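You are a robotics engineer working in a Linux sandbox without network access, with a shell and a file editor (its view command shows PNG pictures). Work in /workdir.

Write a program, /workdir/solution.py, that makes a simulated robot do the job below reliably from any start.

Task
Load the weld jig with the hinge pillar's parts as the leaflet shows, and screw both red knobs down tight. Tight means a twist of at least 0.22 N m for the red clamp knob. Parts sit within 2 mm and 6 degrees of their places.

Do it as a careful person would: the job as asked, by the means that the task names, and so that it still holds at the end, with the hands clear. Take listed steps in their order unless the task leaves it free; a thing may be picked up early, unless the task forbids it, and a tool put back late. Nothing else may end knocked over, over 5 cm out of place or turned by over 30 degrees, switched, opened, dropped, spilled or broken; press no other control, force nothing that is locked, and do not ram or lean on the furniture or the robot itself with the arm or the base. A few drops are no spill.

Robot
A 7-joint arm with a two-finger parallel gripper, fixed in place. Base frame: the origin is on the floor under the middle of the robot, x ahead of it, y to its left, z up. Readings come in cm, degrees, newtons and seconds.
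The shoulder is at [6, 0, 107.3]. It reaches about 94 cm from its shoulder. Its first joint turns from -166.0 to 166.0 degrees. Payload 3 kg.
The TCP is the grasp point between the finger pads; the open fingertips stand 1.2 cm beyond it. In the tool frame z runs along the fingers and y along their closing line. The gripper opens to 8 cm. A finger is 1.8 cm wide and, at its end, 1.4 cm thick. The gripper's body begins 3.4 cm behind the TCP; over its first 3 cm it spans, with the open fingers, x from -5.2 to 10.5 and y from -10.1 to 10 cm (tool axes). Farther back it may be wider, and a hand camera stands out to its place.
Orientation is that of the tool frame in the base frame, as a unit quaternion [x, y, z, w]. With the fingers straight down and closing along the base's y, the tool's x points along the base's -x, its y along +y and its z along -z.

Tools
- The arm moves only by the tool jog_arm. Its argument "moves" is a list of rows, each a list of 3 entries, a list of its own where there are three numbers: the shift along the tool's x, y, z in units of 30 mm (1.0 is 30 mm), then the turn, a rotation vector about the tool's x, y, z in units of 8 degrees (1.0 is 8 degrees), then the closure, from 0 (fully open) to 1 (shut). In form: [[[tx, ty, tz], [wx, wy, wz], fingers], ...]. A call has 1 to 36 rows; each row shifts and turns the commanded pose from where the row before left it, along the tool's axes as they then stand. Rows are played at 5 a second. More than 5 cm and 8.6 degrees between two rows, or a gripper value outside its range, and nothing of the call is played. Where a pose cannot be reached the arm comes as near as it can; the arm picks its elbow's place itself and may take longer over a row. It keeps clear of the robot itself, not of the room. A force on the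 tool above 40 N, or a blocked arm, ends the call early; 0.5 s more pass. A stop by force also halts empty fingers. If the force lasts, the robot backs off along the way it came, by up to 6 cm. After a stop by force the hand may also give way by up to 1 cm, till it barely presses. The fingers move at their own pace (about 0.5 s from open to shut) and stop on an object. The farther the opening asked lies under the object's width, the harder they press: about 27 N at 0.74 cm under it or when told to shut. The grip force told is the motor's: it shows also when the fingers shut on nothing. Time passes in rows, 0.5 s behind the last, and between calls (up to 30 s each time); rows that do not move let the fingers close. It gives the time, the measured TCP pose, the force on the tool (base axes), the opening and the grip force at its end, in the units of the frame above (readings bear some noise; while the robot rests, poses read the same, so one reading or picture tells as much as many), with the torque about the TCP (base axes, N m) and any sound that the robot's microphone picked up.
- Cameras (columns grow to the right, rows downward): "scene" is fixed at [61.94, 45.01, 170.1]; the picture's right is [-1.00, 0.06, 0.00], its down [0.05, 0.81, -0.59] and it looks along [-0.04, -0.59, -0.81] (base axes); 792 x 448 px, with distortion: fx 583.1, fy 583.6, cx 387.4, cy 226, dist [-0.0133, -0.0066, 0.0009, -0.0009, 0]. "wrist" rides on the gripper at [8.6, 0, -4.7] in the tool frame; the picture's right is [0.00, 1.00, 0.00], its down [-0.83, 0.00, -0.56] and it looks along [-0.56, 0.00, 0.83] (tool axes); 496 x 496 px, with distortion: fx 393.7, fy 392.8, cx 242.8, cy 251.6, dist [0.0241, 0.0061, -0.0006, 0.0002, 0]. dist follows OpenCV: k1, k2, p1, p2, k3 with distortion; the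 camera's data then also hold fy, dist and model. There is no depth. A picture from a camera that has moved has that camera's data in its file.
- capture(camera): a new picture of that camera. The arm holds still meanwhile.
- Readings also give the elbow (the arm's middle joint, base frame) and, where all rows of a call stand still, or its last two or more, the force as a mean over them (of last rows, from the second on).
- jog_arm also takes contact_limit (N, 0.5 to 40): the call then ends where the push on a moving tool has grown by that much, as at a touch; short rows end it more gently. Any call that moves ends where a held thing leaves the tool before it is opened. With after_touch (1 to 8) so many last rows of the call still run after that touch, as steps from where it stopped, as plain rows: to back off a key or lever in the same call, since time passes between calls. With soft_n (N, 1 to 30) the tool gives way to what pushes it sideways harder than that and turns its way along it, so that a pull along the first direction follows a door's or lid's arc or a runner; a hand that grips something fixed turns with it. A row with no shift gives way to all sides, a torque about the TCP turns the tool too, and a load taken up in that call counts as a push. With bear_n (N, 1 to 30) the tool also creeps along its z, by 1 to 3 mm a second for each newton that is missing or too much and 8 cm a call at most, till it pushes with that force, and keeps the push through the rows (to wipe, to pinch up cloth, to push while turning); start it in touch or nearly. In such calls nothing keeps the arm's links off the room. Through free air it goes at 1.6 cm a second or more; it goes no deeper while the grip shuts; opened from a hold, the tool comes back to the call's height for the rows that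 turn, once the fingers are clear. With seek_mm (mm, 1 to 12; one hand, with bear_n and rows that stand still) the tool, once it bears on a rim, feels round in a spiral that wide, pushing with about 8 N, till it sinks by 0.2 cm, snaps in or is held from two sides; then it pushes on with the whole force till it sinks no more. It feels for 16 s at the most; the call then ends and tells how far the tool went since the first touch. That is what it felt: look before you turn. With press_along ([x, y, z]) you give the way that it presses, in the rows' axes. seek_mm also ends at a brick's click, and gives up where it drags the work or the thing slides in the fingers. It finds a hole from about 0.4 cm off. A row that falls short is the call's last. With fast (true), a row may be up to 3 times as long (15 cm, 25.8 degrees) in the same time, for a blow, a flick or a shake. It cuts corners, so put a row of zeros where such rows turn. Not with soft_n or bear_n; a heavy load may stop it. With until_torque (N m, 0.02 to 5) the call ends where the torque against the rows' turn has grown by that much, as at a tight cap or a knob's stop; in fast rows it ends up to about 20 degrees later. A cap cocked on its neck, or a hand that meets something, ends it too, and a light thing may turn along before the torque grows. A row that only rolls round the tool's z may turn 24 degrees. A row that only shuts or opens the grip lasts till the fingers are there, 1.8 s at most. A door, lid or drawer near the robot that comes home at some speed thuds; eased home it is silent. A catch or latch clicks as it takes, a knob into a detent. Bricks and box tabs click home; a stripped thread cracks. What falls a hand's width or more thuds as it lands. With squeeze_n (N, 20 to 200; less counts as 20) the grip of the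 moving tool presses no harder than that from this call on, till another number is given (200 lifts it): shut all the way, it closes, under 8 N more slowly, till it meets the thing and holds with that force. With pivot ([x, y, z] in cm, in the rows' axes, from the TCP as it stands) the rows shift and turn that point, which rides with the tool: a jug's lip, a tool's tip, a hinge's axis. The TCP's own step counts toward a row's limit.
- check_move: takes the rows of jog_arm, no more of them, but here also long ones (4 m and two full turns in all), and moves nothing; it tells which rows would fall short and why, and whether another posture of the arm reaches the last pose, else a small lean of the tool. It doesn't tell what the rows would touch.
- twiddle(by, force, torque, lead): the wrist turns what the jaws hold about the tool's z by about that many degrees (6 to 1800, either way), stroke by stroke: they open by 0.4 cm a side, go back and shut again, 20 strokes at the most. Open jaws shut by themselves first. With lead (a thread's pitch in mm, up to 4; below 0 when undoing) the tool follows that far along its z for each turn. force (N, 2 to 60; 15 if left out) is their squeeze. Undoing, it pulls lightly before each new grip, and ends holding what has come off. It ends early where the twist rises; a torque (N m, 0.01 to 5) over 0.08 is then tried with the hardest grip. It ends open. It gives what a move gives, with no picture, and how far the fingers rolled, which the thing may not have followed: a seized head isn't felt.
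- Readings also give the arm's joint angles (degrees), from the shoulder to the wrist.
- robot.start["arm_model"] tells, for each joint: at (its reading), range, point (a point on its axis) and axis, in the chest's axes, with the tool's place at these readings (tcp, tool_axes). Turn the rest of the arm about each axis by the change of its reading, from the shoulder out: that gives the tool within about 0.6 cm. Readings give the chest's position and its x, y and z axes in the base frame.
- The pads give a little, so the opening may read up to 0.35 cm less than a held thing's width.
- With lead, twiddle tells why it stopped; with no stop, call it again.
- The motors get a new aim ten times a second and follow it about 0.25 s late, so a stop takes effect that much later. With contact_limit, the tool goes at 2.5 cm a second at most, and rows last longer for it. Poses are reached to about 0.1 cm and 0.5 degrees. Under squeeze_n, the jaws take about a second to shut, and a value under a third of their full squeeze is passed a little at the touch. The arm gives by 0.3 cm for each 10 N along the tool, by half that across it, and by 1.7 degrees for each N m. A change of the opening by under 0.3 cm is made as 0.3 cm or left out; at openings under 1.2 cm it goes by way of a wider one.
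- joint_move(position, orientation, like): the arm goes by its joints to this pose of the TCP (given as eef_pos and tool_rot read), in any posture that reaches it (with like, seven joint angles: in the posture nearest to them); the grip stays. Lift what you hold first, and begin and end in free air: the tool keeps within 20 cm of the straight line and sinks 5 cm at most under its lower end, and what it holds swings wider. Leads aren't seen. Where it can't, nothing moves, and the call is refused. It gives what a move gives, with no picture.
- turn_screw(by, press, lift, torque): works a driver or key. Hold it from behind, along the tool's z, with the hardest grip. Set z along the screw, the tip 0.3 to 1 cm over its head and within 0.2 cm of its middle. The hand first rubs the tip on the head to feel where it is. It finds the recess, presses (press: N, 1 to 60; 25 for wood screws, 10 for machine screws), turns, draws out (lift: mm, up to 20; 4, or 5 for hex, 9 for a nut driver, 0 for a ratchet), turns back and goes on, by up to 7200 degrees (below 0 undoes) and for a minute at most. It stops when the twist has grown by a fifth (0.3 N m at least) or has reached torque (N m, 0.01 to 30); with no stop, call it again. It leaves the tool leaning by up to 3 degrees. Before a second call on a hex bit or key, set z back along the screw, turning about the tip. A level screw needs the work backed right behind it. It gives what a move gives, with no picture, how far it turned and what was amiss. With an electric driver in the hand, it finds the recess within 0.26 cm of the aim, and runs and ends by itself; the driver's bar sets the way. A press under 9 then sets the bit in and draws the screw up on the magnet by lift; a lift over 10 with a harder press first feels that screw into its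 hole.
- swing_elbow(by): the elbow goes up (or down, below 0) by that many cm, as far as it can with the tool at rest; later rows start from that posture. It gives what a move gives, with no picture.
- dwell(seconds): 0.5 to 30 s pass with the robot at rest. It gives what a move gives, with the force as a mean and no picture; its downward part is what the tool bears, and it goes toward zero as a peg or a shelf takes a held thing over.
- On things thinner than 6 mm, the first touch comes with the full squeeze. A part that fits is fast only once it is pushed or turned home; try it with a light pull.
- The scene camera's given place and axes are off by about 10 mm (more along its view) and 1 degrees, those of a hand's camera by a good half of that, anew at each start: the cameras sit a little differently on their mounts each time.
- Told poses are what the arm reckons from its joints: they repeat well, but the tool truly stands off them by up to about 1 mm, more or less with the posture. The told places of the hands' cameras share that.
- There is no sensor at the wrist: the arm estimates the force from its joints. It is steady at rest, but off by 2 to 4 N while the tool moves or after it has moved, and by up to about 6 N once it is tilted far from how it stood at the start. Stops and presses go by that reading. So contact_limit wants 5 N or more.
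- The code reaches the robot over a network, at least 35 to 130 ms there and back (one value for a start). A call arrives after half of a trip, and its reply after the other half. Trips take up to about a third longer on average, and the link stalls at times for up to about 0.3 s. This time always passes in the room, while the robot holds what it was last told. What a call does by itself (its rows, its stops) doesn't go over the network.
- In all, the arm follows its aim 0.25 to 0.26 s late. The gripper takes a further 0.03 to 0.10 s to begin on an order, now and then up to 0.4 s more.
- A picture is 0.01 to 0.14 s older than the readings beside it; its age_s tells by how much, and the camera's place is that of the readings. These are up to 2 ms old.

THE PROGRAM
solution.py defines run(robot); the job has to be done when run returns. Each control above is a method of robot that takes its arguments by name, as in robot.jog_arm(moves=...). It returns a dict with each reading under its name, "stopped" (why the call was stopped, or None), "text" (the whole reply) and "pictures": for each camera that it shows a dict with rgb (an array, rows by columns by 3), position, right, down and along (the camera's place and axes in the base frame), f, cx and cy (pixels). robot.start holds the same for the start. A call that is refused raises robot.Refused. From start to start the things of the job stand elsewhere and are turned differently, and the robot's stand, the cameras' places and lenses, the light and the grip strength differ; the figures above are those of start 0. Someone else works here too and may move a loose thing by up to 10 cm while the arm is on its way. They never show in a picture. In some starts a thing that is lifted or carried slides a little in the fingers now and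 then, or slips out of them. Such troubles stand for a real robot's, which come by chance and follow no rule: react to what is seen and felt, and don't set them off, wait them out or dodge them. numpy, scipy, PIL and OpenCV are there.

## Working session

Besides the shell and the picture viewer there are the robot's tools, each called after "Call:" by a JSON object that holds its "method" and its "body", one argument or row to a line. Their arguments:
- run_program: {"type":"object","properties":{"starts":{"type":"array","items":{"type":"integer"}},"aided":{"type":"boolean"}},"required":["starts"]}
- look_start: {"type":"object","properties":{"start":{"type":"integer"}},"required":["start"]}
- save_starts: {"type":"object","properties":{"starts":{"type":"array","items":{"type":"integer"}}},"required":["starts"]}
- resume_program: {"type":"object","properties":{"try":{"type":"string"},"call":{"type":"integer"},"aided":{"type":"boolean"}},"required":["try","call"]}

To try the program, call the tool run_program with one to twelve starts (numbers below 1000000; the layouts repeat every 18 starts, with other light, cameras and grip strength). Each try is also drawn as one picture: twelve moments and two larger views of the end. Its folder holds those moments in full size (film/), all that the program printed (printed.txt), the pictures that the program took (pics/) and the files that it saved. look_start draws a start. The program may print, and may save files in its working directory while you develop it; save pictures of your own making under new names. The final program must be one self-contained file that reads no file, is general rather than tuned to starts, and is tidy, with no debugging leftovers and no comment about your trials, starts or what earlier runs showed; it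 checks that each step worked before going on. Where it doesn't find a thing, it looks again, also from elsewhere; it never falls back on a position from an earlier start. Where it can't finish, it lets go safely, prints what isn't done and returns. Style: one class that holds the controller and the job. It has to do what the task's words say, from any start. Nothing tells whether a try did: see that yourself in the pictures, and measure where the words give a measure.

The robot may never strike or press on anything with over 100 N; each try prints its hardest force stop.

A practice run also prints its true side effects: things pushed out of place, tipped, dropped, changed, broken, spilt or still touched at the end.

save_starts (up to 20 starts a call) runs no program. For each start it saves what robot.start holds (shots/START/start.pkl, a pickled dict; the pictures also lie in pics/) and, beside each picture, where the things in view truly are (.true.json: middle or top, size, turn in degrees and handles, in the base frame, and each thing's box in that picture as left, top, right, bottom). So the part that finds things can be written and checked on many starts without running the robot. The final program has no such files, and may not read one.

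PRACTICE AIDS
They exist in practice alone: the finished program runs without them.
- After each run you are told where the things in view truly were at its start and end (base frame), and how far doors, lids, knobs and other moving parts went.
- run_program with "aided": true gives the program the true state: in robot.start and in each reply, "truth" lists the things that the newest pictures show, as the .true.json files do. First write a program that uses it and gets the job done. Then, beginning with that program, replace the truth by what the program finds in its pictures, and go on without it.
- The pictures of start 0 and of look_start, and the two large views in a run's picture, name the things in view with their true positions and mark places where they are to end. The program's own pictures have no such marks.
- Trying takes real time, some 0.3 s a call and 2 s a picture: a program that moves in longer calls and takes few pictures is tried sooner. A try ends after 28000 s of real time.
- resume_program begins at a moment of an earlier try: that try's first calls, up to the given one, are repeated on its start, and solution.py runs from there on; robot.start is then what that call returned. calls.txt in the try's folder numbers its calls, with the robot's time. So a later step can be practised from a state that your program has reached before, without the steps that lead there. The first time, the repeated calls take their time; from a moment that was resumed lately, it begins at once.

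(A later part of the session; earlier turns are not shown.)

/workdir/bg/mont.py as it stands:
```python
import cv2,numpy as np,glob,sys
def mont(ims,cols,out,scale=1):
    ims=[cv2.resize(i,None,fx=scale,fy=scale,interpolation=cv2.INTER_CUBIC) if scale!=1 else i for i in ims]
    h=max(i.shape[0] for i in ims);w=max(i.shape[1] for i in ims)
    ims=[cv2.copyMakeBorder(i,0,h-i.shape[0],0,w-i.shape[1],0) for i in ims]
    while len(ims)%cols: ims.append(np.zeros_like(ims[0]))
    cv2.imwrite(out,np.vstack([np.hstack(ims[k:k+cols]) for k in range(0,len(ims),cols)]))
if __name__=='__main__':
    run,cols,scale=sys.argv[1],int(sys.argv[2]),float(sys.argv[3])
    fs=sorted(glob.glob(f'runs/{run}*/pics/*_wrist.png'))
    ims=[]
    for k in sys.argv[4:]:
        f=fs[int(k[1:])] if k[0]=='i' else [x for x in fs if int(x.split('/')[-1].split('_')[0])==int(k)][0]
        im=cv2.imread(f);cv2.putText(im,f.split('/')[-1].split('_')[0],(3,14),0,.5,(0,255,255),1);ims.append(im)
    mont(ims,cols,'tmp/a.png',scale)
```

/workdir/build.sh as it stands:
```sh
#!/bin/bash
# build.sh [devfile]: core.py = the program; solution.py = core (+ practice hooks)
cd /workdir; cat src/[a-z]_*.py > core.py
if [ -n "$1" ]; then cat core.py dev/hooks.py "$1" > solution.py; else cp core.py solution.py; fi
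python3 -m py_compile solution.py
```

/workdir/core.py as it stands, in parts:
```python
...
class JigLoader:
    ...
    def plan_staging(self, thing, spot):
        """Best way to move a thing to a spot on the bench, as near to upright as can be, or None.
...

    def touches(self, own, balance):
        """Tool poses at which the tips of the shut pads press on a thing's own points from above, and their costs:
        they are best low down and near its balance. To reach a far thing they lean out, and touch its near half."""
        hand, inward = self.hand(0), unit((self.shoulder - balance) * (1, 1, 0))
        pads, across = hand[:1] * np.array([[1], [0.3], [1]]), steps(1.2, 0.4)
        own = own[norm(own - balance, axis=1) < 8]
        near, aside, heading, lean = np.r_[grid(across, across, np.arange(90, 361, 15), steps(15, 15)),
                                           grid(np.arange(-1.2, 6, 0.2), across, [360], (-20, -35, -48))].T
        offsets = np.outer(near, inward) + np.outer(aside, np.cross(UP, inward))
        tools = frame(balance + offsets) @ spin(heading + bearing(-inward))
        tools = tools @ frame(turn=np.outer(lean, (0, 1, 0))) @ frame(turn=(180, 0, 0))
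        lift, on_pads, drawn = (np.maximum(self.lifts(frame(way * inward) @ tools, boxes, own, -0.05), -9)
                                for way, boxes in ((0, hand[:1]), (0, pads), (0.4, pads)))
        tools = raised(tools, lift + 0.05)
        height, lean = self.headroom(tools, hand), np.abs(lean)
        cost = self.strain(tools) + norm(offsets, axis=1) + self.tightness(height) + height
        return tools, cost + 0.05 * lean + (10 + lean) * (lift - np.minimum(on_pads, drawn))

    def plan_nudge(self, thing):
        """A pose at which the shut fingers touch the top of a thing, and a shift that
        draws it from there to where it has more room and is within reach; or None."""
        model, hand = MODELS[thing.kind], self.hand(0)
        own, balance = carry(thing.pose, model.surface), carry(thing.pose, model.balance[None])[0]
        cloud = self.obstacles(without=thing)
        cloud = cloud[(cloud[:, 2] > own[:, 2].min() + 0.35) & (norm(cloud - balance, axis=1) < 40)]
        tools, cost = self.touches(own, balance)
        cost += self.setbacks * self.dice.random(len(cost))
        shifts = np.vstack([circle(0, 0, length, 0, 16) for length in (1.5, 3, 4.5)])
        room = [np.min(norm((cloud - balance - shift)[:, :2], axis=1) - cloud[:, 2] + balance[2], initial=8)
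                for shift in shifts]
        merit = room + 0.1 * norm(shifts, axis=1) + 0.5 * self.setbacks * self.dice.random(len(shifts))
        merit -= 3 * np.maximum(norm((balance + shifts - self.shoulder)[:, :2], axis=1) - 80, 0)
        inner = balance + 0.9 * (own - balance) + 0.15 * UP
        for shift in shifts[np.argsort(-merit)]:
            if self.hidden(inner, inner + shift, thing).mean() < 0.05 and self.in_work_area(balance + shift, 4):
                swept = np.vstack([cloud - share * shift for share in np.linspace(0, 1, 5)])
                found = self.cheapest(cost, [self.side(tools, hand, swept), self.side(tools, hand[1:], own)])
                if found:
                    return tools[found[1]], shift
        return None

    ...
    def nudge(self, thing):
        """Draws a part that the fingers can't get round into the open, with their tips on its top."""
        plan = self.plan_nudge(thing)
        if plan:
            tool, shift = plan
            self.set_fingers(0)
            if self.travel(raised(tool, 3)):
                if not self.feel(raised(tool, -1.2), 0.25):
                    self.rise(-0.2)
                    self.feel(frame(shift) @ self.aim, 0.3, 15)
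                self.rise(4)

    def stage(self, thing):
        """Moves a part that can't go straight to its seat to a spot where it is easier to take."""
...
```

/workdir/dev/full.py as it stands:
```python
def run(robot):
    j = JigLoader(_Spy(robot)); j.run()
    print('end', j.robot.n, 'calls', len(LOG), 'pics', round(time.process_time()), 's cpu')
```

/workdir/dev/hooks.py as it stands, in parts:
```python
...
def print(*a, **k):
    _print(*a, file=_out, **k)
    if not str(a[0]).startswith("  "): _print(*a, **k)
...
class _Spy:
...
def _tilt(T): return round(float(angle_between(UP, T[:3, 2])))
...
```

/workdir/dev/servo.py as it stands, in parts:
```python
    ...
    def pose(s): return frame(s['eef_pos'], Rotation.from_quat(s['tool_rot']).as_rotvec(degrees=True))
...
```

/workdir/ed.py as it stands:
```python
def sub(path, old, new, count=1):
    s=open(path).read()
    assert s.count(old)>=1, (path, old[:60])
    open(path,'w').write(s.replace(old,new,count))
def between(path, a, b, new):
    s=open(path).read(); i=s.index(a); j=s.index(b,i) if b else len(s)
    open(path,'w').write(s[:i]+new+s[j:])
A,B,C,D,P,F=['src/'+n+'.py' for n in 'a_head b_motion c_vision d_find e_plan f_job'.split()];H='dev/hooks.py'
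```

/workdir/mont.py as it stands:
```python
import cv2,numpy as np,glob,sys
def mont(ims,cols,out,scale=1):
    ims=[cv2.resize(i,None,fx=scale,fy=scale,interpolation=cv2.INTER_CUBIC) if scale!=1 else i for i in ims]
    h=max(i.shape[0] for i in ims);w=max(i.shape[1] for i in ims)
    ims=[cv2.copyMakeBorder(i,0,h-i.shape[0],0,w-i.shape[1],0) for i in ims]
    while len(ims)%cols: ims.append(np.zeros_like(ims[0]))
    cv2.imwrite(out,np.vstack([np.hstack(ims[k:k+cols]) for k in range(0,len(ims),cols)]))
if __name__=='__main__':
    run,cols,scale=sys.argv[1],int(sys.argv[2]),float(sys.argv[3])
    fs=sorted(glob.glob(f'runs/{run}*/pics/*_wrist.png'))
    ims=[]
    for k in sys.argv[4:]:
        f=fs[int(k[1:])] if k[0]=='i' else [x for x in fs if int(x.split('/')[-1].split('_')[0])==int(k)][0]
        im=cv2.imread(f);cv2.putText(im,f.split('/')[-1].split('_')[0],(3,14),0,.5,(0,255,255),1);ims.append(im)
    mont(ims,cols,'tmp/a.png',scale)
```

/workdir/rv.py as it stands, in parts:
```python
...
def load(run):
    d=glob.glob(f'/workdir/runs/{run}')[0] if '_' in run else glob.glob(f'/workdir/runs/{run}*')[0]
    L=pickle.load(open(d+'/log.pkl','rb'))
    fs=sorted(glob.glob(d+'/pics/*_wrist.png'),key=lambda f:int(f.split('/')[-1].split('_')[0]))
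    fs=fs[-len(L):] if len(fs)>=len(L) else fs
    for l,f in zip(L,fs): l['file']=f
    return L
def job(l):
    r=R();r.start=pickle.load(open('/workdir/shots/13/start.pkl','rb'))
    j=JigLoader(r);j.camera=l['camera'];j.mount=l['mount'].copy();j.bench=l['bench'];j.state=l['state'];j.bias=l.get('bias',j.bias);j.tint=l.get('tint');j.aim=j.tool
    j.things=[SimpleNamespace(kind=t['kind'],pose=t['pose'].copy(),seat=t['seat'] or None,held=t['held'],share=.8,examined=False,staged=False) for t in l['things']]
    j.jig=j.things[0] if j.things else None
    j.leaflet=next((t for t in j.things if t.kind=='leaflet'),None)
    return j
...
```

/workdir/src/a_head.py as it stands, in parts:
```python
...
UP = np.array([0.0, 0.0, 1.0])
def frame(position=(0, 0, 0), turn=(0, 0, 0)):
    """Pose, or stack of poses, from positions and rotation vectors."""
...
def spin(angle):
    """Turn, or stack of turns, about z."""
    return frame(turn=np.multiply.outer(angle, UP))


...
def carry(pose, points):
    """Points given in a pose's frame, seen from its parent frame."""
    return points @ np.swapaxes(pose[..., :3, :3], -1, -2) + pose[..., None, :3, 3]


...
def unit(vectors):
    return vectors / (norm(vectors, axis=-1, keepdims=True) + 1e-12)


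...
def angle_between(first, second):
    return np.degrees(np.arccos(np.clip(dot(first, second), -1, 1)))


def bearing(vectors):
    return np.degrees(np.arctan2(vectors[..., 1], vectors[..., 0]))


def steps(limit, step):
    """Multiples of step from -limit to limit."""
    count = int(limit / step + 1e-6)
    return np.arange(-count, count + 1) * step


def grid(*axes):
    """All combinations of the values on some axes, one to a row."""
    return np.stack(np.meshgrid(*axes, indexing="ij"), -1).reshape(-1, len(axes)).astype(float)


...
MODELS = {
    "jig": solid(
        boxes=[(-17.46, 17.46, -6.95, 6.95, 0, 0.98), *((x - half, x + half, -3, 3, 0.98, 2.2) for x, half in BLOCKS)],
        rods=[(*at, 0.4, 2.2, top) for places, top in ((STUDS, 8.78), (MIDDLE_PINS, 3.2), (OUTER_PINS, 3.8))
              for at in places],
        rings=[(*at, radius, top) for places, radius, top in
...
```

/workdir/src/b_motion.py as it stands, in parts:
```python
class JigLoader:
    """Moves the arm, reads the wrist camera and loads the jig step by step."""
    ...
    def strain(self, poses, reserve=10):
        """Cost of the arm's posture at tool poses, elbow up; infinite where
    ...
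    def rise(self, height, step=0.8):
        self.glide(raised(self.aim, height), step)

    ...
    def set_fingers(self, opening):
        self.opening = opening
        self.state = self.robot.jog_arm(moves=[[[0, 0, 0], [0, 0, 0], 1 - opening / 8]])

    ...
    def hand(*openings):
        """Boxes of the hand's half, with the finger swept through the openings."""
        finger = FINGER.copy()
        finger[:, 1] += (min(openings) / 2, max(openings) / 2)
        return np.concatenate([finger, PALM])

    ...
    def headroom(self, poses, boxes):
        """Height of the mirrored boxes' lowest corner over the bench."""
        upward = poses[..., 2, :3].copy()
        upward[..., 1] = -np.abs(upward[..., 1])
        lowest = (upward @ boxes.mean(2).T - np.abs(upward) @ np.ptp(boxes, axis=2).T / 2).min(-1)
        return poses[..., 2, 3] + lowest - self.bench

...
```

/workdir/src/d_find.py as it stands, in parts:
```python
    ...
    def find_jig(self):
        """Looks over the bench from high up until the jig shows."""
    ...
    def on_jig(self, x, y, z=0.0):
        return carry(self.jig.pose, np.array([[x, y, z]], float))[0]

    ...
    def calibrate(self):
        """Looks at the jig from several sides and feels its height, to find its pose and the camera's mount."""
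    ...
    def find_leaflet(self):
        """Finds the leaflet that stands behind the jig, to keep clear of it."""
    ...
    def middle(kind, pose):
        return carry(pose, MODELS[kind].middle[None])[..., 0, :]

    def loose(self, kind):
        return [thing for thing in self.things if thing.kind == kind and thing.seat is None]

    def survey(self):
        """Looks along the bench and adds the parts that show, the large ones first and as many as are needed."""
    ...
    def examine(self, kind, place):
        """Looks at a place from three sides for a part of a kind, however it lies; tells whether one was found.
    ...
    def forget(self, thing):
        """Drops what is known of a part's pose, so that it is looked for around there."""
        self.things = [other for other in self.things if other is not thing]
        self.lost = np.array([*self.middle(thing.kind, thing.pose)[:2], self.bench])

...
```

```bash
cd /workdir && cat > t_moves.py <<'EOF'
from rv import *
import re,os
runs=sorted(d for d in os.listdir('runs') if d[:3] in('019','020','022','026','028','029','030','031'))
for run in runs:
    try: txt=open(f'runs/{run}/verbose.txt').read(); L=load(run)
    except Exception as e: print(run,e); continue
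    j=job(L[-1]); out=[]
    for m in re.finditer(r'forget (.+?) #(\d+) at \[([^\]]+)\][^\n]*\n\s*pick \1 False #\2',txt):
        k,n,p=m[1],int(m[2]),np.array(m[3].split(),float)
        recs=[l for l in L if l['n']>n and l.get('rec') and l['rec']['kind']==k and l['rec']['pose'] is not None][:3]
        if p[2]>74.3 or not recs: continue
        q=recs[0]['rec']['pose'][:3,3]
        if norm((q-p)[:2])>2:
            q=recs[1]['rec']['pose'][:3,3] if len(recs)>1 and recs[1]['n']<recs[0]['n']+9 else q
            out.append(f"{k} #{n} d {norm((q-p)[:2]):.1f} r {norm((p-j.shoulder)[:2]):.0f}->{norm((q-j.shoulder)[:2]):.0f}")
    if out: print(run,out)
print(len(runs))
EOF
python3 t_moves.py; python3 - <<'EOF'
import json,glob,pickle,numpy as np
for s in range(18):
    t=json.load(open(f'/workdir/shots/{s}/pics/000_scene.true.json')); t=t if isinstance(t,list) else t.get('things',t)
    st=pickle.load(open(f'/workdir/shots/{s}/start.pkl','rb')); sh=np.add(st['chest position'],st['arm_model']['point'][1])
    print(s,sh.round(1),[(x['name'].split()[-1],int(round(np.hypot(*(np.array(x['centre'][:2])-sh[:2]))))) for x in t if np.hypot(*(np.array(x['centre'][:2])-sh[:2]))>80])
EOF
```

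```text
019_start116 ['bulkhead #176 d 8.4 r 85->77']
019_start117 ['nut #159 d 7.1 r 46->46']
020_start118 ['channel #39 d 6.3 r 68->72']
022_start121 ['nut #144 d 5.6 r 38->37']
022_start122 ['hinge plate #65 d 9.5 r 82->90']
022_start123 ['nut #106 d 5.1 r 41->40']
026_start126 ['bulkhead #221 d 7.4 r 86->94']
028_start134 ['bulkhead #227 d 8.9 r 69->75']
028_start136 ['nut #129 d 5.9 r 37->39']
029_start140 ['closing plate #292 d 5.1 r 66->69']
031_start150 ['nut #165 d 8.2 r 84->90']
031_start154 ['nut #147 d 5.0 r 37->38']
48
0 [  6.   -0.  107.3] [('bulkhead', 86)]
1 [  6.    0.  107.3] [('knob', 81)]
2 [  6.    0.  107.3] [('bulkhead', 81)]
3 [  6.    0.  107.3] [('bridge', 87), ('nut', 82), ('knob', 85)]
4 [  6.    0.  107.3] [('bulkhead', 81), ('bulkhead', 84)]
5 [  6.   -0.  107.3] [('bulkhead', 82), ('bracket', 86)]
6 [  6.    0.  107.3] [('nut', 84)]
7 [  6.    0.  107.3] [('bulkhead', 84), ('nut', 87)]
8 [  6.    0.  107.3] [('bulkhead', 85)]
9 [  6.    0.  107.3] [('bulkhead', 83), ('knob', 81)]
10 [  6.    0.  107.3] [('bulkhead', 83), ('bulkhead', 88), ('knob', 84)]
11 [  6.    0.  107.3] [('plate', 81)]
12 [  6.   -0.  107.3] []
13 [  6.    0.  107.3] []
14 [  6.   -0.  107.3] [('bulkhead', 81), ('plate', 81)]
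15 [  6.    0.  107.3] [('bulkhead', 80)]
16 [  6.   -0.  107.3] [('bulkhead', 83)]
17 [  6.   -0.  107.3] [('plate', 83)]
```

```bash
cd /workdir && cat > t_far.py <<'EOF'
from rv import *
L=load('031_start150');j=job(L[-1])
for z in (0.25,1.25):
  for side in (0,4.2,-4.2):
    print('z',z,'side',side)
    for heading in (290,300,310,320,330,345,360,375):
        row=[]
        for lean in (25,35,42,48,55,62):
            rs=np.arange(80,96,0.1)
            T=spin(heading)@frame(turn=(0,-lean,0))@frame(turn=(180,0,0))@frame((0.9,side,-1.2))
            tools=frame(np.c_[6+rs,0*rs,np.full(len(rs),j.bench+z)])@T
            ok=np.isfinite(j.strain(tools))&(j.headroom(tools,j.hand(8)[1:])>0.2)
            row.append(round(rs[ok].max(),1) if ok.any() else 0)
        print('  ',heading,[float(x) for x in row])
EOF
python3 t_far.py
```

```text
z 0.25 side 0
   290 [81.5, 81.9, 81.9, 81.9, 0.0, 0.0]
   300 [82.7, 83.5, 83.9, 84.0, 0.0, 0.0]
   310 [83.8, 84.9, 85.5, 85.8, 0.0, 0.0]
   320 [84.6, 86.1, 86.7, 87.1, 0.0, 0.0]
   330 [85.3, 86.9, 87.6, 87.7, 0.0, 0.0]
   345 [85.9, 87.7, 88.4, 82.1, 0.0, 0.0]
   360 [86.1, 88.0, 88.7, 80.6, 0.0, 0.0]
   375 [0.0, 0.0, 0.0, 0.0, 0.0, 0.0]
z 0.25 side 4.2
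   290 [85.6, 86.0, 86.1, 86.0, 0.0, 0.0]
   300 [86.5, 87.4, 87.7, 87.9, 0.0, 0.0]
   310 [87.1, 88.3, 88.9, 89.3, 0.0, 0.0]
   320 [87.4, 88.9, 89.6, 90.0, 0.0, 0.0]
   330 [87.4, 89.1, 89.8, 89.7, 0.0, 0.0]
   345 [87.0, 88.8, 89.5, 82.4, 0.0, 0.0]
   360 [86.0, 87.9, 88.6, 0.0, 0.0, 0.0]
   375 [0.0, 0.0, 0.0, 0.0, 0.0, 0.0]
z 0.25 side -4.2
   290 [0.0, 0.0, 0.0, 0.0, 0.0, 0.0]
   300 [0.0, 0.0, 80.0, 80.1, 0.0, 0.0]
   310 [80.3, 81.4, 82.0, 82.3, 0.0, 0.0]
   320 [81.7, 83.1, 83.8, 84.1, 0.0, 0.0]
   330 [83.0, 84.5, 85.3, 85.5, 0.0, 0.0]
   345 [84.7, 86.4, 87.1, 81.8, 0.0, 0.0]
   360 [86.0, 87.9, 88.6, 80.5, 0.0, 0.0]
   375 [0.0, 0.0, 0.0, 0.0, 0.0, 0.0]
z 1.25 side 0
   290 [81.7, 82.1, 82.2, 82.1, 81.9, 0.0]
   300 [82.9, 83.8, 84.1, 84.3, 84.4, 0.0]
   310 [84.0, 85.2, 85.8, 86.1, 86.3, 0.0]
   320 [84.8, 86.3, 87.0, 87.4, 87.7, 0.0]
   330 [85.5, 87.2, 87.9, 88.1, 87.8, 0.0]
   345 [86.2, 88.0, 88.7, 82.4, 84.0, 0.0]
   360 [86.4, 88.2, 89.0, 80.7, 0.0, 0.0]
   375 [0.0, 0.0, 0.0, 0.0, 0.0, 0.0]
z 1.25 side 4.2
   290 [85.8, 86.2, 86.3, 86.3, 86.1, 0.0]
   300 [86.7, 87.6, 88.0, 88.2, 88.3, 0.0]
   310 [87.3, 88.6, 89.2, 89.6, 89.8, 0.0]
   320 [87.6, 89.1, 89.9, 90.3, 90.5, 0.0]
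   330 [87.7, 89.3, 90.1, 90.1, 89.4, 0.0]
   345 [87.2, 89.0, 89.8, 82.7, 84.6, 0.0]
   360 [86.3, 88.1, 88.9, 0.0, 0.0, 0.0]
   375 [0.0, 0.0, 0.0, 0.0, 0.0, 0.0]
z 1.25 side -4.2
   290 [0.0, 0.0, 0.0, 0.0, 0.0, 0.0]
   300 [0.0, 0.0, 80.2, 80.4, 80.4, 0.0]
   310 [80.5, 81.7, 82.2, 82.6, 82.8, 0.0]
   320 [81.9, 83.3, 84.0, 84.4, 84.7, 0.0]
   330 [83.2, 84.8, 85.6, 85.9, 85.8, 0.0]
   345 [84.9, 86.7, 87.4, 82.3, 83.4, 0.0]
   360 [86.3, 88.1, 88.9, 80.7, 0.0, 0.0]
   375 [0.0, 0.0, 0.0, 0.0, 0.0, 0.0]
```

```bash
cd /workdir && cat > /tmp/e10.py <<'EOF'
from ed import *
between(P, "    def touches(", "        lift, on_pads, drawn", '''    def touches(self, own, balance, opening):
        """Tool poses at which the tip of a pad presses on a thing's own points from above, and their costs: they are
        best low down and near its balance. To reach a far thing they lean out, and touch its near half.
        An open hand is also turned aside, which brings one finger farthest out."""
        hand, inward = self.hand(opening), unit((self.shoulder - balance) * (1, 1, 0))
        pads, across = hand[:1] - [(0, 0), (0, 0.95), (0, 0)], steps(1.2, 0.4)
        own = own[norm(own - balance, axis=1) < 9]
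        near, aside, heading, lean = np.r_[
            grid(across, across, np.arange(90, 361, 15), steps(15, 15)),
            grid(np.arange(-1.2, 6, 0.2), across, [360 - 4.5 * opening], (-20, -35, -42, -48))].T
        offsets = np.outer(near, inward) + np.outer(aside, np.cross(UP, inward))
        tools = frame(balance + offsets) @ spin(heading + bearing(-inward))
        tools = tools @ frame(turn=np.outer(lean, (0, 1, 0))) @ frame((0, -0.525 * opening, 0), (180, 0, 0))
''')
sub(P, '''    def plan_nudge(self, thing):
        """A pose at which the shut fingers touch the top of a thing, and a shift that
        draws it from there to where it has more room and is within reach; or None."""
        model, hand = MODELS[thing.kind], self.hand(0)
''', '''    def plan_nudge(self, thing, opening):
        """A pose at which the fingers touch the top of a thing, and a shift that
        draws it from there to where it has more room and is within reach; or None."""
        model, hand = MODELS[thing.kind], self.hand(opening)
''')
sub(P, "self.touches(own, balance)", "self.touches(own, balance, opening)")
sub(F, '''        plan = self.plan_nudge(thing)
        if plan:
            tool, shift = plan
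            self.set_fingers(0)
''', '''        opening = 8 if norm((self.middle(thing.kind, thing.pose) - self.shoulder)[:2]) > 88 else 0
        plan = self.plan_nudge(thing, opening)
        if plan:
            tool, shift = plan
            self.set_fingers(opening)
''')
EOF
PYTHONPATH=. python3 /tmp/e10.py && ./build.sh dev/full.py && cat > t_n2.py <<'EOF'
from rv import *
import time
L=load('015_start7');l=[l for l in L if l['tag'][0]=='pick'][0]
for t in l['things']: t['seat']=None
j=job(l);rng=np.random.default_rng(int(sys.argv[1]))
j.things=[j.jig]; j.leaflet=None
j.backdrop=lambda:np.zeros((0,3)); j.in_work_area=lambda *a:True
for kind in sys.argv[2:] or ['bulkhead','hinge plate','nut','saddle','knob']:
  for r in (89,90,91,92):
   for rep in range(3 if MODELS[kind].folds<3 else 1):
    m=MODELS[kind]; yaw=rng.uniform(0,360); p=frame(j.shoulder*(1,1,0)+carry(spin(-10),np.array([[r,0,j.bench]]))[0])@spin(yaw-10)
    th=SimpleNamespace(kind=kind,pose=p,seat=None);j.things.append(th);out=[]
    for o in (0,8):
        q=j.plan_nudge(th,o)
        out.append('NONE' if not q else f"lean {angle_between(-UP,q[0][:3,2]):.0f} edge {carry(inv(p)@q[0],np.array([[-.9,-.525*o,1.2]]))[0].round(1)}")
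    s=j.plan_staging(th,j.on_jig(-30,0))
    print(f'{kind:12} {r} yaw {yaw:3.0f} {out[0]:32} | {out[1]:32} | stage {s and round(s.cost,1)}');j.things.pop()
EOF
python3 t_n2.py 1; grep -n "nudge" dev/hooks.py
```

```text
bulkhead     89 yaw 184 lean 42 edge [ 0.6 -0.8  1.8]    | lean 35 edge [ 0.8 -0.   1.6]    | stage 5.2
bulkhead     89 yaw 342 lean 42 edge [-0.6 -0.   0.1]    | lean 48 edge [-0.1 -0.5  0.1]    | stage None
bulkhead     89 yaw  52 lean 35 edge [-0.8  1.4  0.2]    | lean 35 edge [-1.   3.   0.1]    | stage 7.2
bulkhead     90 yaw 342 lean 42 edge [-1.  -1.9  0.2]    | lean 42 edge [-0.8 -0.6  0.1]    | stage None
bulkhead     90 yaw 112 lean 35 edge [1.2 1.2 2.5]       | lean 35 edge [1.3 0.2 2.5]       | stage 4.7
bulkhead     90 yaw 152 lean 35 edge [1.3 0.8 2.5]       | lean 35 edge [ 0.8 -0.   1.8]    | stage 8.0
bulkhead     91 yaw 298 lean 42 edge [-1.  -2.3  0.2]    | lean 35 edge [-1.  -2.3  0.2]    | stage 9.5
bulkhead     91 yaw 147 lean 42 edge [1.2 1.3 2.6]       | lean 48 edge [0.6 0.1 2. ]       | stage None
bulkhead     91 yaw 198 lean 42 edge [ 1.3 -1.   2.6]    | lean 48 edge [0.8 0.2 1.8]       | stage None
bulkhead     92 yaw  10 NONE                             | lean 48 edge [-2.   1.5  0.1]    | stage None
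bulkhead     92 yaw 271 lean 42 edge [ 1.5 -3.1  2.4]    | lean 42 edge [ 0.8 -2.3  1.7]    | stage 8.2
bulkhead     92 yaw 194 lean 42 edge [ 3.  -1.4  1.5]    | lean 48 edge [ 1.3 -0.4  2.5]    | stage None
hinge plate  89 yaw 119 lean 35 edge [2.8 0.9 2.1]       | lean 35 edge [0.1 0.8 0.2]       | stage 4.4
hinge plate  89 yaw 284 lean 35 edge [ 0.6 -1.6  0.2]    | lean 35 edge [ 1.3 -0.3  0.2]    | stage 6.1
hinge plate  89 yaw 109 lean 35 edge [0.3 1.6 0.3]       | lean 20 edge [0.9 2.5 0.3]       | stage 3.6
hinge plate  90 yaw 163 lean 35 edge [2.7 0.1 2.1]       | lean 42 edge [0.6 0.4 0.2]       | stage 5.4
hinge plate  90 yaw  48 lean 35 edge [-0.   2.9  0.3]    | lean 42 edge [0.1 0.9 0.2]       | stage None
hinge plate  90 yaw 145 lean 35 edge [3.  0.4 2.2]       | lean 35 edge [1.  0.4 0.2]       | stage 7.0
hinge plate  91 yaw  73 lean 42 edge [1.  2.8 0.3]       | lean 42 edge [-0.8  1.6  0.2]    | stage None
hinge plate  91 yaw  94 lean 42 edge [-0.   2.3  0.3]    | lean 35 edge [0.  2.9 0.3]       | stage 5.7
hinge plate  91 yaw 270 lean 42 edge [ 0.6 -2.5  0.2]    | lean 35 edge [ 0.9 -2.   0.3]    | stage 6.4
hinge plate  92 yaw 101 lean 42 edge [2.7 2.6 2.2]       | lean 35 edge [2.7 2.6 2.1]       | stage 8.1
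hinge plate  92 yaw 175 lean 42 edge [2.7 1.4 2.2]       | lean 42 edge [2.1 0.2 1.3]       | stage 7.4
hinge plate  92 yaw 353 NONE                             | lean 42 edge [-2.3 -0.5  0.2]    | stage None
nut          89 yaw 346 lean 42 edge [-0.5 -0.1  1.2]    | lean 35 edge [-0.3  0.4  1.2]    | stage None
nut          90 yaw 261 lean 42 edge [ 0.2 -1.4  0.6]    | lean 42 edge [-0.3 -0.3  1.2]    | stage None
nut          91 yaw 195 NONE                             | lean 42 edge [ 1.  -1.4  0.4]    | stage None
nut          92 yaw 100 NONE                             | lean 42 edge [0.3 2.3 0.2]       | stage None
saddle       89 yaw  58 lean 42 edge [-0.   0.1  1.6]    | lean 35 edge [0.3 0.3 1.5]       | stage 6.1
saddle       89 yaw 349 lean 35 edge [-1.  -0.2  1.5]    | lean 35 edge [-0.3 -0.8  1.5]    | stage 6.0
saddle       89 yaw 186 lean 35 edge [ 1.  -0.1  1.6]    | lean 35 edge [-0.2 -0.   1.6]    | stage 7.3
saddle       90 yaw  42 lean 35 edge [-0.7  2.3  1.6]    | lean 42 edge [-0.4 -0.3  1.5]    | stage None
saddle       90 yaw 224 lean 35 edge [ 0.8 -1.9  1.5]    | lean 48 edge [-0.   0.3  1.5]    | stage 9.2
saddle       90 yaw 280 lean 35 edge [-0.7 -1.8  1.6]    | lean 35 edge [-0.2 -0.8  1.5]    | stage 7.0
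saddle       91 yaw 221 lean 42 edge [ 1.  -2.   1.6]    | lean 42 edge [ 0.6 -1.   1.5]    | stage None
saddle       91 yaw 330 lean 42 edge [-1.6 -1.8  1.6]    | lean 42 edge [-1.3 -0.4  1.5]    | stage None
saddle       91 yaw  14 lean 35 edge [-2.7  1.9  1. ]    | lean 42 edge [-1.4  0.7  1.5]    | stage None
saddle       92 yaw 190 lean 42 edge [ 3.1 -1.   0.4]    | lean 48 edge [ 1.4 -1.3  1.6]    | stage None
saddle       92 yaw 165 lean 42 edge [3.2 1.6 0.5]       | lean 48 edge [1.3 1.3 1.5]       | stage None
saddle       92 yaw  22 lean 42 edge [-2.6  2.4  0.8]    | lean 48 edge [-1.4  1.3  1.5]    | stage None
knob         89 yaw 231 lean 35 edge [ 1.3 -0.3  2.3]    | lean 35 edge [ 0.6 -0.1  2.3]    | stage 5.6
knob         90 yaw 307 lean 42 edge [-1.4  0.2  2.3]    | lean 42 edge [ 0.5 -0.8  2.3]    | stage None
knob         91 yaw 213 lean 42 edge [ 1.9 -1.2  1.7]    | lean 48 edge [ 0.2 -0.4  2.4]    | stage None
knob         92 yaw  94 NONE                             | lean 48 edge [0.3 1.3 2.3]       | stage None
84:_wrap('plan_nudge', lambda j, r, th: f"  nudge {th.kind} {'NONE' if not r else (six(inv(j.jig.pose) @ r[0]).round(1), (j.jig.pose[:3,:3].T @ r[1]).round(1))}")
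```

```bash
cd /workdir && sed -i "s/_wrap('plan_nudge', lambda j, r, th:/_wrap('plan_nudge', lambda j, r, th, *a:/" dev/hooks.py && cat > dev/far.py <<'EOF'
def run(robot):
    j = JigLoader(_Spy(robot)); here = j.tool[:3, 3] + 9 * j.tool[:3, 2]
    kind = {0: 'nut'}.get(0)
    j.rise(10); j.set_fingers(8)
    j.find_jig(); j.find_leaflet(); j.calibrate(); j.survey()
    d = lambda p: norm((np.array(p) - here[:2]))
    kind, place = min([('nut', (56.6, 74.8)), ('bulkhead', (99, 7)), ('hinge plate', (78, 50))], key=lambda x: d(x[1]))
    print(kind, here.round(1))
    for t in j.loose(kind):
        if norm(t.pose[:2, 3] - place) < 8: j.forget(t)
    place = np.array([*place, 74.0])
    for _ in range(5):
        if not j.examine(kind, place): print('lost'); break
        th = j.things[-1]; c = j.middle(kind, th.pose); r = norm((c - j.shoulder)[:2])
        print(kind, c.round(1), 'r', round(r, 1), 'tilt', _tilt(th.pose), j.robot.n)
        if r < 80: break
        j.stage(th); place = j.lost if j.lost is not None else th.pose[:3, 3]
        if any(t is th for t in j.things): j.forget(th); place = j.lost
    j.rise(10)
EOF
./build.sh dev/far.py; grep -n "#16[3-5] " runs/031_start150/verbose.txt | cut -c1-120;  grep -n "rec.*bulkhead" runs/026_start126/verbose.txt | head -2 | cut -c1-160; python3 - <<'EOF'
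from rv import *
for run,n in (('026_start126',229),('022_start122',73)):
    for l in load(run):
        if l.get('rec') and l['n']>=n-3 and l['rec']['pose'] is not None: print(run,l['n'],l['rec']['pose'][:3,3]); break
EOF
```

```text
325:  #163 jog_arm {'moves': 1} t268.3 p[56.9, 66.8, 75.76] F[1.1, 0.6, 1.8] gap 2.3 0.1 q[53, 79, -1, 40, 3, 46, -9]  
326:  #164 jog_arm {'moves': 5} t269.9 p[56.91, 66.83, 78.79] F[0.5, 0.0, 1.0] gap 2.3 0.2 q[53, 74, -1, 46, 3, 46, -9] 
327:  #165 jog_arm {'moves': 2} t270.9 p[56.66, 66.34, 82.68] F[-0.3, -0.4, 0.0] gap 2.3 0.0 q[53, 66, 0, 54, 3, 45, -9]
328:  forget nut #165 at [56.8 66.7 74. ] [0.0s]
329:  pick nut False #165 [0.3s]
452:  recognise bulkhead #229 0.23 J [-52.6   6.1   1.3] tilt 87 side 0 truth-est [ 0.02 -0.14 -0.03] yaw 6.9 tilt 0 [7.3s]
463:  recognise bulkhead #236 0.37 J [-52.6   6.1   1.3] tilt 0 side 87 truth-est [ 0.03 -0.16 -0.02] yaw -0.3 tilt 0 [6.9s]
026_start126 229 [98.051  5.788 75.423]
022_start122 73 [80.496 51.306 74.173]
```

Call:
{"method": "resume_program", "body": {
  "try": "031_start150",
  "call": 165,
  "aided": true
}}

```text
start 150: the program crashed; ended at 271 s after 0 calls; force stops 0; side effects: none; picture: runs/032_start150/film.png
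truly, at the start (base frame, cm): long pillar channel middle [54.9, 47.6, 75.5], turned 6.0 degrees; black hinge plate middle [43.1, -35.2, 75.1], turned -83.0 degrees; brown bulkhead middle [40.1, 35.3, 75.3], turned -83.0 degrees; crush tube middle [44.1, 16.4, 76.1], turned 66.0 degrees; yellow clamp bridge middle [68.2, 18.5, 75.3], turned -158.0 degrees; black hinge plate middle [68.8, -1.4, 75.1], turned -167.0 degrees; brown bulkhead middle [53.6, 59.7, 75.3], turned -97.0 degrees; crush tube middle [66.3, 5.8, 76.1], turned -130.0 degrees; yellow clamp bridge middle [66.8, 10.1, 75.3], turned -87.0 degrees; round weld nut middle [56.9, 66.5, 74.6], turned -179.0 degrees; round weld nut middle [43.4, 3.4, 74.6], turned -123.0 degrees; round weld nut middle [38.1, 22.5, 74.6], turned -109.0 degrees; round weld nut middle [43.8, 26.8, 74.6], turned 156.0 degrees; short closing plate middle [45.6, -11.4, 75.3], turned -58.0 degrees; black saddle bracket middle [53.1, -36.6, 74.8], turned -23.0 degrees; red clamp knob middle [66.8, -28.7, 75.2], turned -123.0 degrees
truly, at the end (base frame, cm): long pillar channel middle [54.5, 17.0, 77.7], turned 90.0 degrees; black hinge plate middle [54.5, 6.2, 77.5], turned -90.0 degrees; brown bulkhead middle [40.1, 35.3, 75.3], turned -83.0 degrees; crush tube middle [44.1, 16.4, 76.1], turned 66.0 degrees; yellow clamp bridge middle [68.2, 18.5, 75.3], turned -158.0 degrees; black hinge plate middle [54.5, 27.9, 77.5], turned 90.0 degrees; brown bulkhead middle [53.6, 59.7, 75.3], turned -97.0 degrees; crush tube middle [66.3, 5.8, 76.1], turned -130.0 degrees; yellow clamp bridge middle [66.8, 10.1, 75.3], turned -87.0 degrees; round weld nut middle [56.6, 74.8, 74.6], turned 177.0 degrees; round weld nut middle [56.1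, 6.4, 77.3], turned -139.0 degrees; round weld nut middle [56.1, 27.6, 77.3], turned -124.0 degrees; round weld nut middle [52.9, 27.6, 77.3], turned 125.0 degrees; short closing plate middle [45.6, -11.4, 75.3], turned -58.0 degrees; black saddle bracket middle [53.1, -36.6, 74.8], turned -23.0 degrees; red clamp knob middle [66.8, -28.7, 75.2], turned -123.0 degrees
Traceback (most recent call last):
  File "solution.py", line 1745, in run
    j = JigLoader(_Spy(robot)); here = j.tool[:3, 3] + 9 * j.tool[:3, 2]
  File "solution.py", line 265, in __init__
    self.camera = inv(self.tool) @ self.told_eye(robot.start["pictures"]["wrist"])
                                                 ~~~~~~~~~~~~~~~~~~~~~~~^^^^^^^^^
KeyError: 'wrist'
```

```bash
cd /workdir && ls dev; grep -n "start" dev/hooks.py dev/res*.py 2>/dev/null | head
```

```text
cal.py
drag.py
drops.py
far.py
full.py
hooks.py
knob.py
part.py
servo.py
t1.py
dev/hooks.py:11:    if not str(a[0]).startswith("  "): _print(*a, **k)
dev/hooks.py:14:    def __init__(s, robot): s.r = robot; s.start = robot.start; s.Refused = robot.Refused; s.n = 0; s.truth = robot.start.get('truth'); s.verbose = True
dev/hooks.py:22:                extra = [x for x in out['text'].split('\n') if x.split(':')[0] not in ('time_s','eef_pos','tool_rot','force','moment','finger_gap','finger_force','joint angles','elbow','chest position','chest axes') and not x.startswith(('joints allow', 'mean force', 'stopped'))]
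dev/hooks.py:67:    return f"  plan {th.kind} r {norm((th.pose[:3,3]-j.shoulder)[:2]):.1f} " + (f"cost {p.cost:.2f} w {p.width} tcp {inv(p.part)[:3,3].round(2)} pick {j.unfold(p.start@p.tool)[3:].round()} put {j.unfold(p.end@inv(p.part))[3:].round()} tilt {_tilt(p.start)}->{_tilt(p.end)}" if p else 'NONE')
dev/hooks.py:81:for _n in ('lower', 'start_thread', 'check_hold', 'has_room', 'tighten', 'travel'):
```

```bash
cd /workdir && python3 - <<'EOF'
from ed import *
sub('dev/far.py', "    j = JigLoader(_Spy(robot)); here", "    spy = _Spy(robot); spy.start = dict(robot.start, pictures=robot.capture(camera='wrist')['pictures'])\n    spy.start.setdefault('arm_model', {'point': [None, (6.0, 0, 0)]})\n    j = JigLoader(spy); here")
sub('dev/far.py', "('bulkhead', (99, 7)), ('hinge plate', (78, 50))", "('bulkhead', (99, 6)), ('hinge plate', (80.5, 51.3))")
EOF
python3 -c "
import pickle; print(pickle.load(open('shots/13/start.pkl','rb'))['arm_model']['point'][1])"; ./build.sh dev/far.py
```

```text
[6.0, 0.0, 0.0]
```

Call:
{"method": "resume_program", "body": {
  "try": "031_start150",
  "call": 165,
  "aided": true
}}

```text
start 150: the program crashed; ended at 396 s after 70 calls; force stops 0; side effects: none; picture: runs/033_start150/film.png
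truly, at the start (base frame, cm): long pillar channel middle [54.9, 47.6, 75.5], turned 6.0 degrees; black hinge plate middle [43.1, -35.2, 75.1], turned -83.0 degrees; brown bulkhead middle [40.1, 35.3, 75.3], turned -83.0 degrees; crush tube middle [44.1, 16.4, 76.1], turned 66.0 degrees; yellow clamp bridge middle [68.2, 18.5, 75.3], turned -158.0 degrees; black hinge plate middle [68.8, -1.4, 75.1], turned -167.0 degrees; brown bulkhead middle [53.6, 59.7, 75.3], turned -97.0 degrees; crush tube middle [66.3, 5.8, 76.1], turned -130.0 degrees; yellow clamp bridge middle [66.8, 10.1, 75.3], turned -87.0 degrees; round weld nut middle [56.9, 66.5, 74.6], turned -179.0 degrees; round weld nut middle [43.4, 3.4, 74.6], turned -123.0 degrees; round weld nut middle [38.1, 22.5, 74.6], turned -109.0 degrees; round weld nut middle [43.8, 26.8, 74.6], turned 156.0 degrees; short closing plate middle [45.6, -11.4, 75.3], turned -58.0 degrees; black saddle bracket middle [53.1, -36.6, 74.8], turned -23.0 degrees; red clamp knob middle [66.8, -28.7, 75.2], turned -123.0 degrees
truly, at the end (base frame, cm): long pillar channel middle [54.5, 17.0, 77.7], turned 90.0 degrees; black hinge plate middle [54.5, 6.2, 77.5], turned -90.0 degrees; brown bulkhead middle [40.1, 35.3, 75.3], turned -83.0 degrees; crush tube middle [44.1, 16.4, 76.1], turned 66.0 degrees; yellow clamp bridge middle [68.2, 18.5, 75.3], turned -158.0 degrees; black hinge plate middle [54.5, 27.9, 77.5], turned 90.0 degrees; brown bulkhead middle [53.6, 59.7, 75.3], turned -97.0 degrees; crush tube middle [66.3, 5.8, 76.1], turned -130.0 degrees; yellow clamp bridge middle [66.8, 10.1, 75.3], turned -87.0 degrees; round weld nut middle [56.6, 74.8, 74.6], turned 177.0 degrees; round weld nut middle [56.1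, 6.4, 77.3], turned -139.0 degrees; round weld nut middle [56.1, 27.6, 77.3], turned -124.0 degrees; round weld nut middle [52.9, 27.6, 77.3], turned 125.0 degrees; short closing plate middle [45.6, -11.4, 75.3], turned -58.0 degrees; black saddle bracket middle [53.1, -36.6, 74.8], turned -23.0 degrees; red clamp knob middle [66.8, -28.7, 75.2], turned -123.0 degrees
Traceback (most recent call last):
  File "solution.py", line 1750, in run
    j.find_jig(); j.find_leaflet(); j.calibrate(); j.survey()
                  ~~~~~~~~~~~~~~^^
  File "solution.py", line 861, in find_leaflet
    leaflet, foot = self.leaflet or SimpleNamespace(kind="leaflet", seat=None), self.jig.pose @ frame((0, 22, 1))
                                                                                ^^^^^^^^^^^^^
AttributeError: 'NoneType' object has no attribute 'pose'
```

```bash
cd /workdir && cat > mkfar.py <<'EOF'
"""mkfar.py RUN CALL KIND X Y : dev file that resumes with the logged knowledge"""
from rv import *
run,n,kind,x,y=sys.argv[1:6]
l=[l for l in load(run) if l['n']>int(n)][0]
st={k:np.array(l[k]).tolist() for k in('camera','mount','bench','bias','tint')}
th=[(t['kind'],t['pose'].tolist(),t['seat'] or None) for t in l['things']]
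open('dev/far.py','w').write(f'''def run(robot):
    spy = _Spy(robot); spy.start = dict(robot.start, pictures=robot.capture(camera='wrist')['pictures'])
    spy.start.setdefault('arm_model', {{'point': [None, (6.0, 0, 0)]}})
    j = JigLoader(spy)
    for k, v in {st!r}.items(): setattr(j, k, np.array(v) if k != 'bench' else v)
    j.things = [SimpleNamespace(kind=k, pose=np.array(p), seat=s, share=.8, examined=False, staged=False) for k, p, s in {th!r}]
    j.jig = j.things[0]; j.leaflet = (j.loose('leaflet') or [None])[0]; j.aim = j.tool
    kind, place = {kind!r}, np.array([{x}, {y}, 74.0])
    for _ in range(5):
        if not j.examine(kind, place): print('lost'); break
        th = j.things[-1]; c = j.middle(kind, th.pose); r = norm((c - j.shoulder)[:2])
        print(kind, c.round(1), 'r', round(r, 1), 'tilt', _tilt(th.pose), j.robot.n)
        if r < 80: break
        j.stage(th)
        if any(t is th for t in j.things): j.forget(th)
        place = j.lost
    j.rise(10)
''')
EOF
python3 mkfar.py 031_start150 165 nut 56.6 74.8 && ./build.sh dev/far.py
```

```text
(no output)
```

Call:
{"method": "resume_program", "body": {
  "try": "031_start150",
  "call": 165,
  "aided": true
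}}

```text
start 150: the program ran to its end; ended at 394 s after 55 calls; force stops 0; side effects: none; picture: runs/034_start150/film.png
truly, at the start (base frame, cm): long pillar channel middle [54.9, 47.6, 75.5], turned 6.0 degrees; black hinge plate middle [43.1, -35.2, 75.1], turned -83.0 degrees; brown bulkhead middle [40.1, 35.3, 75.3], turned -83.0 degrees; crush tube middle [44.1, 16.4, 76.1], turned 66.0 degrees; yellow clamp bridge middle [68.2, 18.5, 75.3], turned -158.0 degrees; black hinge plate middle [68.8, -1.4, 75.1], turned -167.0 degrees; brown bulkhead middle [53.6, 59.7, 75.3], turned -97.0 degrees; crush tube middle [66.3, 5.8, 76.1], turned -130.0 degrees; yellow clamp bridge middle [66.8, 10.1, 75.3], turned -87.0 degrees; round weld nut middle [56.9, 66.5, 74.6], turned -179.0 degrees; round weld nut middle [43.4, 3.4, 74.6], turned -123.0 degrees; round weld nut middle [38.1, 22.5, 74.6], turned -109.0 degrees; round weld nut middle [43.8, 26.8, 74.6], turned 156.0 degrees; short closing plate middle [45.6, -11.4, 75.3], turned -58.0 degrees; black saddle bracket middle [53.1, -36.6, 74.8], turned -23.0 degrees; red clamp knob middle [66.8, -28.7, 75.2], turned -123.0 degrees
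truly, at the end (base frame, cm): long pillar channel middle [54.5, 17.0, 77.7], turned 90.0 degrees; black hinge plate middle [54.5, 6.2, 77.5], turned -90.0 degrees; brown bulkhead middle [40.1, 35.3, 75.3], turned -83.0 degrees; crush tube middle [44.1, 16.4, 76.1], turned 66.0 degrees; yellow clamp bridge middle [68.2, 18.5, 75.3], turned -158.0 degrees; black hinge plate middle [54.5, 27.9, 77.5], turned 90.0 degrees; brown bulkhead middle [53.6, 59.7, 75.3], turned -97.0 degrees; crush tube middle [66.3, 5.8, 76.1], turned -130.0 degrees; yellow clamp bridge middle [66.8, 10.1, 75.3], turned -87.0 degrees; round weld nut middle [52.3, 47.2, 74.6], turned -166.0 degrees; round weld nut middle [56.1, 6.4, 77.3], turned -139.0 degrees; round weld nut middle [56.1, 27.6, 77.3], turned -124.0 degrees; round weld nut middle [52.9, 27.6, 77.3], turned 125.0 degrees; short closing plate middle [45.6, -11.4, 75.3], turned -58.0 degrees; black saddle bracket middle [53.1, -36.6, 74.8], turned -23.0 degrees; red clamp knob middle [66.8, -28.7, 75.2], turned -123.0 degrees
nut [56.5 74.9 74.7] r 90.4 tilt 0 8
nut [53.6 71.5 74.7] r 85.9 tilt 0 25
nut [52.2 47.4 74.7] r 66.2 tilt 0 53
```

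```bash
cd /workdir && python3 mkfar.py 026_start126 221 bulkhead 99 6 && ./build.sh dev/far.py
```

```text
(no output)
```

Call:
{"method": "resume_program", "body": {
  "try": "026_start126",
  "call": 221,
  "aided": true
}}

```text
start 126: the program ran to its end; ended at 613 s after 64 calls; force stops 0; side effects: none; picture: runs/035_start126/film.png
truly, at the start (base frame, cm): long pillar channel middle [77.4, -5.3, 75.5], turned -45.0 degrees; black hinge plate middle [28.2, -42.1, 75.1], turned -29.0 degrees; brown bulkhead middle [91.8, 7.3, 75.3], turned -161.0 degrees; crush tube middle [42.7, -15.2, 76.1], turned 147.0 degrees; yellow clamp bridge middle [72.6, -28.9, 75.3], turned -64.0 degrees; black hinge plate middle [22.5, -60.0, 75.1], turned -51.0 degrees; brown bulkhead middle [83.9, 4.7, 75.3], turned -140.0 degrees; crush tube middle [36.6, -30.7, 76.1], turned -134.0 degrees; yellow clamp bridge middle [37.8, -50.5, 75.3], turned -161.0 degrees; round weld nut middle [39.2, -22.3, 74.6], turned 42.0 degrees; round weld nut middle [55.4, -4.8, 74.6], turned -27.0 degrees; round weld nut middle [54.8, -11.8, 74.6], turned -133.0 degrees; round weld nut middle [64.7, -5.3, 74.6], turned -152.0 degrees; short closing plate middle [15.0, -48.6, 75.3], turned 51.0 degrees; black saddle bracket middle [31.4, -54.6, 74.8], turned -131.0 degrees; red clamp knob middle [27.1, -31.4, 75.2], turned -173.0 degrees
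truly, at the end (base frame, cm): long pillar channel middle [57.6, -26.6, 77.7], turned 45.0 degrees; black hinge plate middle [65.3, -18.8, 77.5], turned 45.0 degrees; brown bulkhead middle [99.8, 6.5, 75.3], turned -158.0 degrees; crush tube middle [42.7, -15.2, 76.1], turned 147.0 degrees; yellow clamp bridge middle [72.6, -28.9, 75.3], turned -64.0 degrees; black hinge plate middle [49.9, -34.2, 77.5], turned -135.0 degrees; brown bulkhead middle [58.9, -25.3, 77.7], turned 45.0 degrees; crush tube middle [36.6, -30.7, 76.1], turned -134.0 degrees; yellow clamp bridge middle [37.8, -50.5, 75.3], turned -161.0 degrees; round weld nut middle [51.2, -35.1, 77.3], turned 13.0 degrees; round weld nut middle [64.0, -17.9, 77.3], turned -87.0 degrees; round weld nut middle [49.0, -32.9, 77.3], turned -134.0 degrees; round weld nut middle [66.3, -20.2, 77.3], turned -152.0 degrees; short closing plate middle [15.0, -48.6, 75.3], turned 51.0 degrees; black saddle bracket middle [31.4, -54.6, 74.8], turned -131.0 degrees; red clamp knob middle [27.1, -31.4, 75.2], turned -173.0 degrees
bulkhead [99.2  6.5 75.3] r 93.4 tilt 0 8
bulkhead [99.4  6.5 75.3] r 93.7 tilt 0 23
bulkhead [99.8  6.6 75.3] r 94.0 tilt 0 40
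bulkhead [99.8  6.6 75.3] r 94.0 tilt 0 50
bulkhead [99.8  6.5 75.3] r 94.0 tilt 0 60
```

```bash
cd /workdir && ./build.sh dev/full.py && awk 'length>120 {print FILENAME": "FNR}' src/*.py; rm -rf src_v4 && cp -r src src_v4
```

```text
(no output)
```

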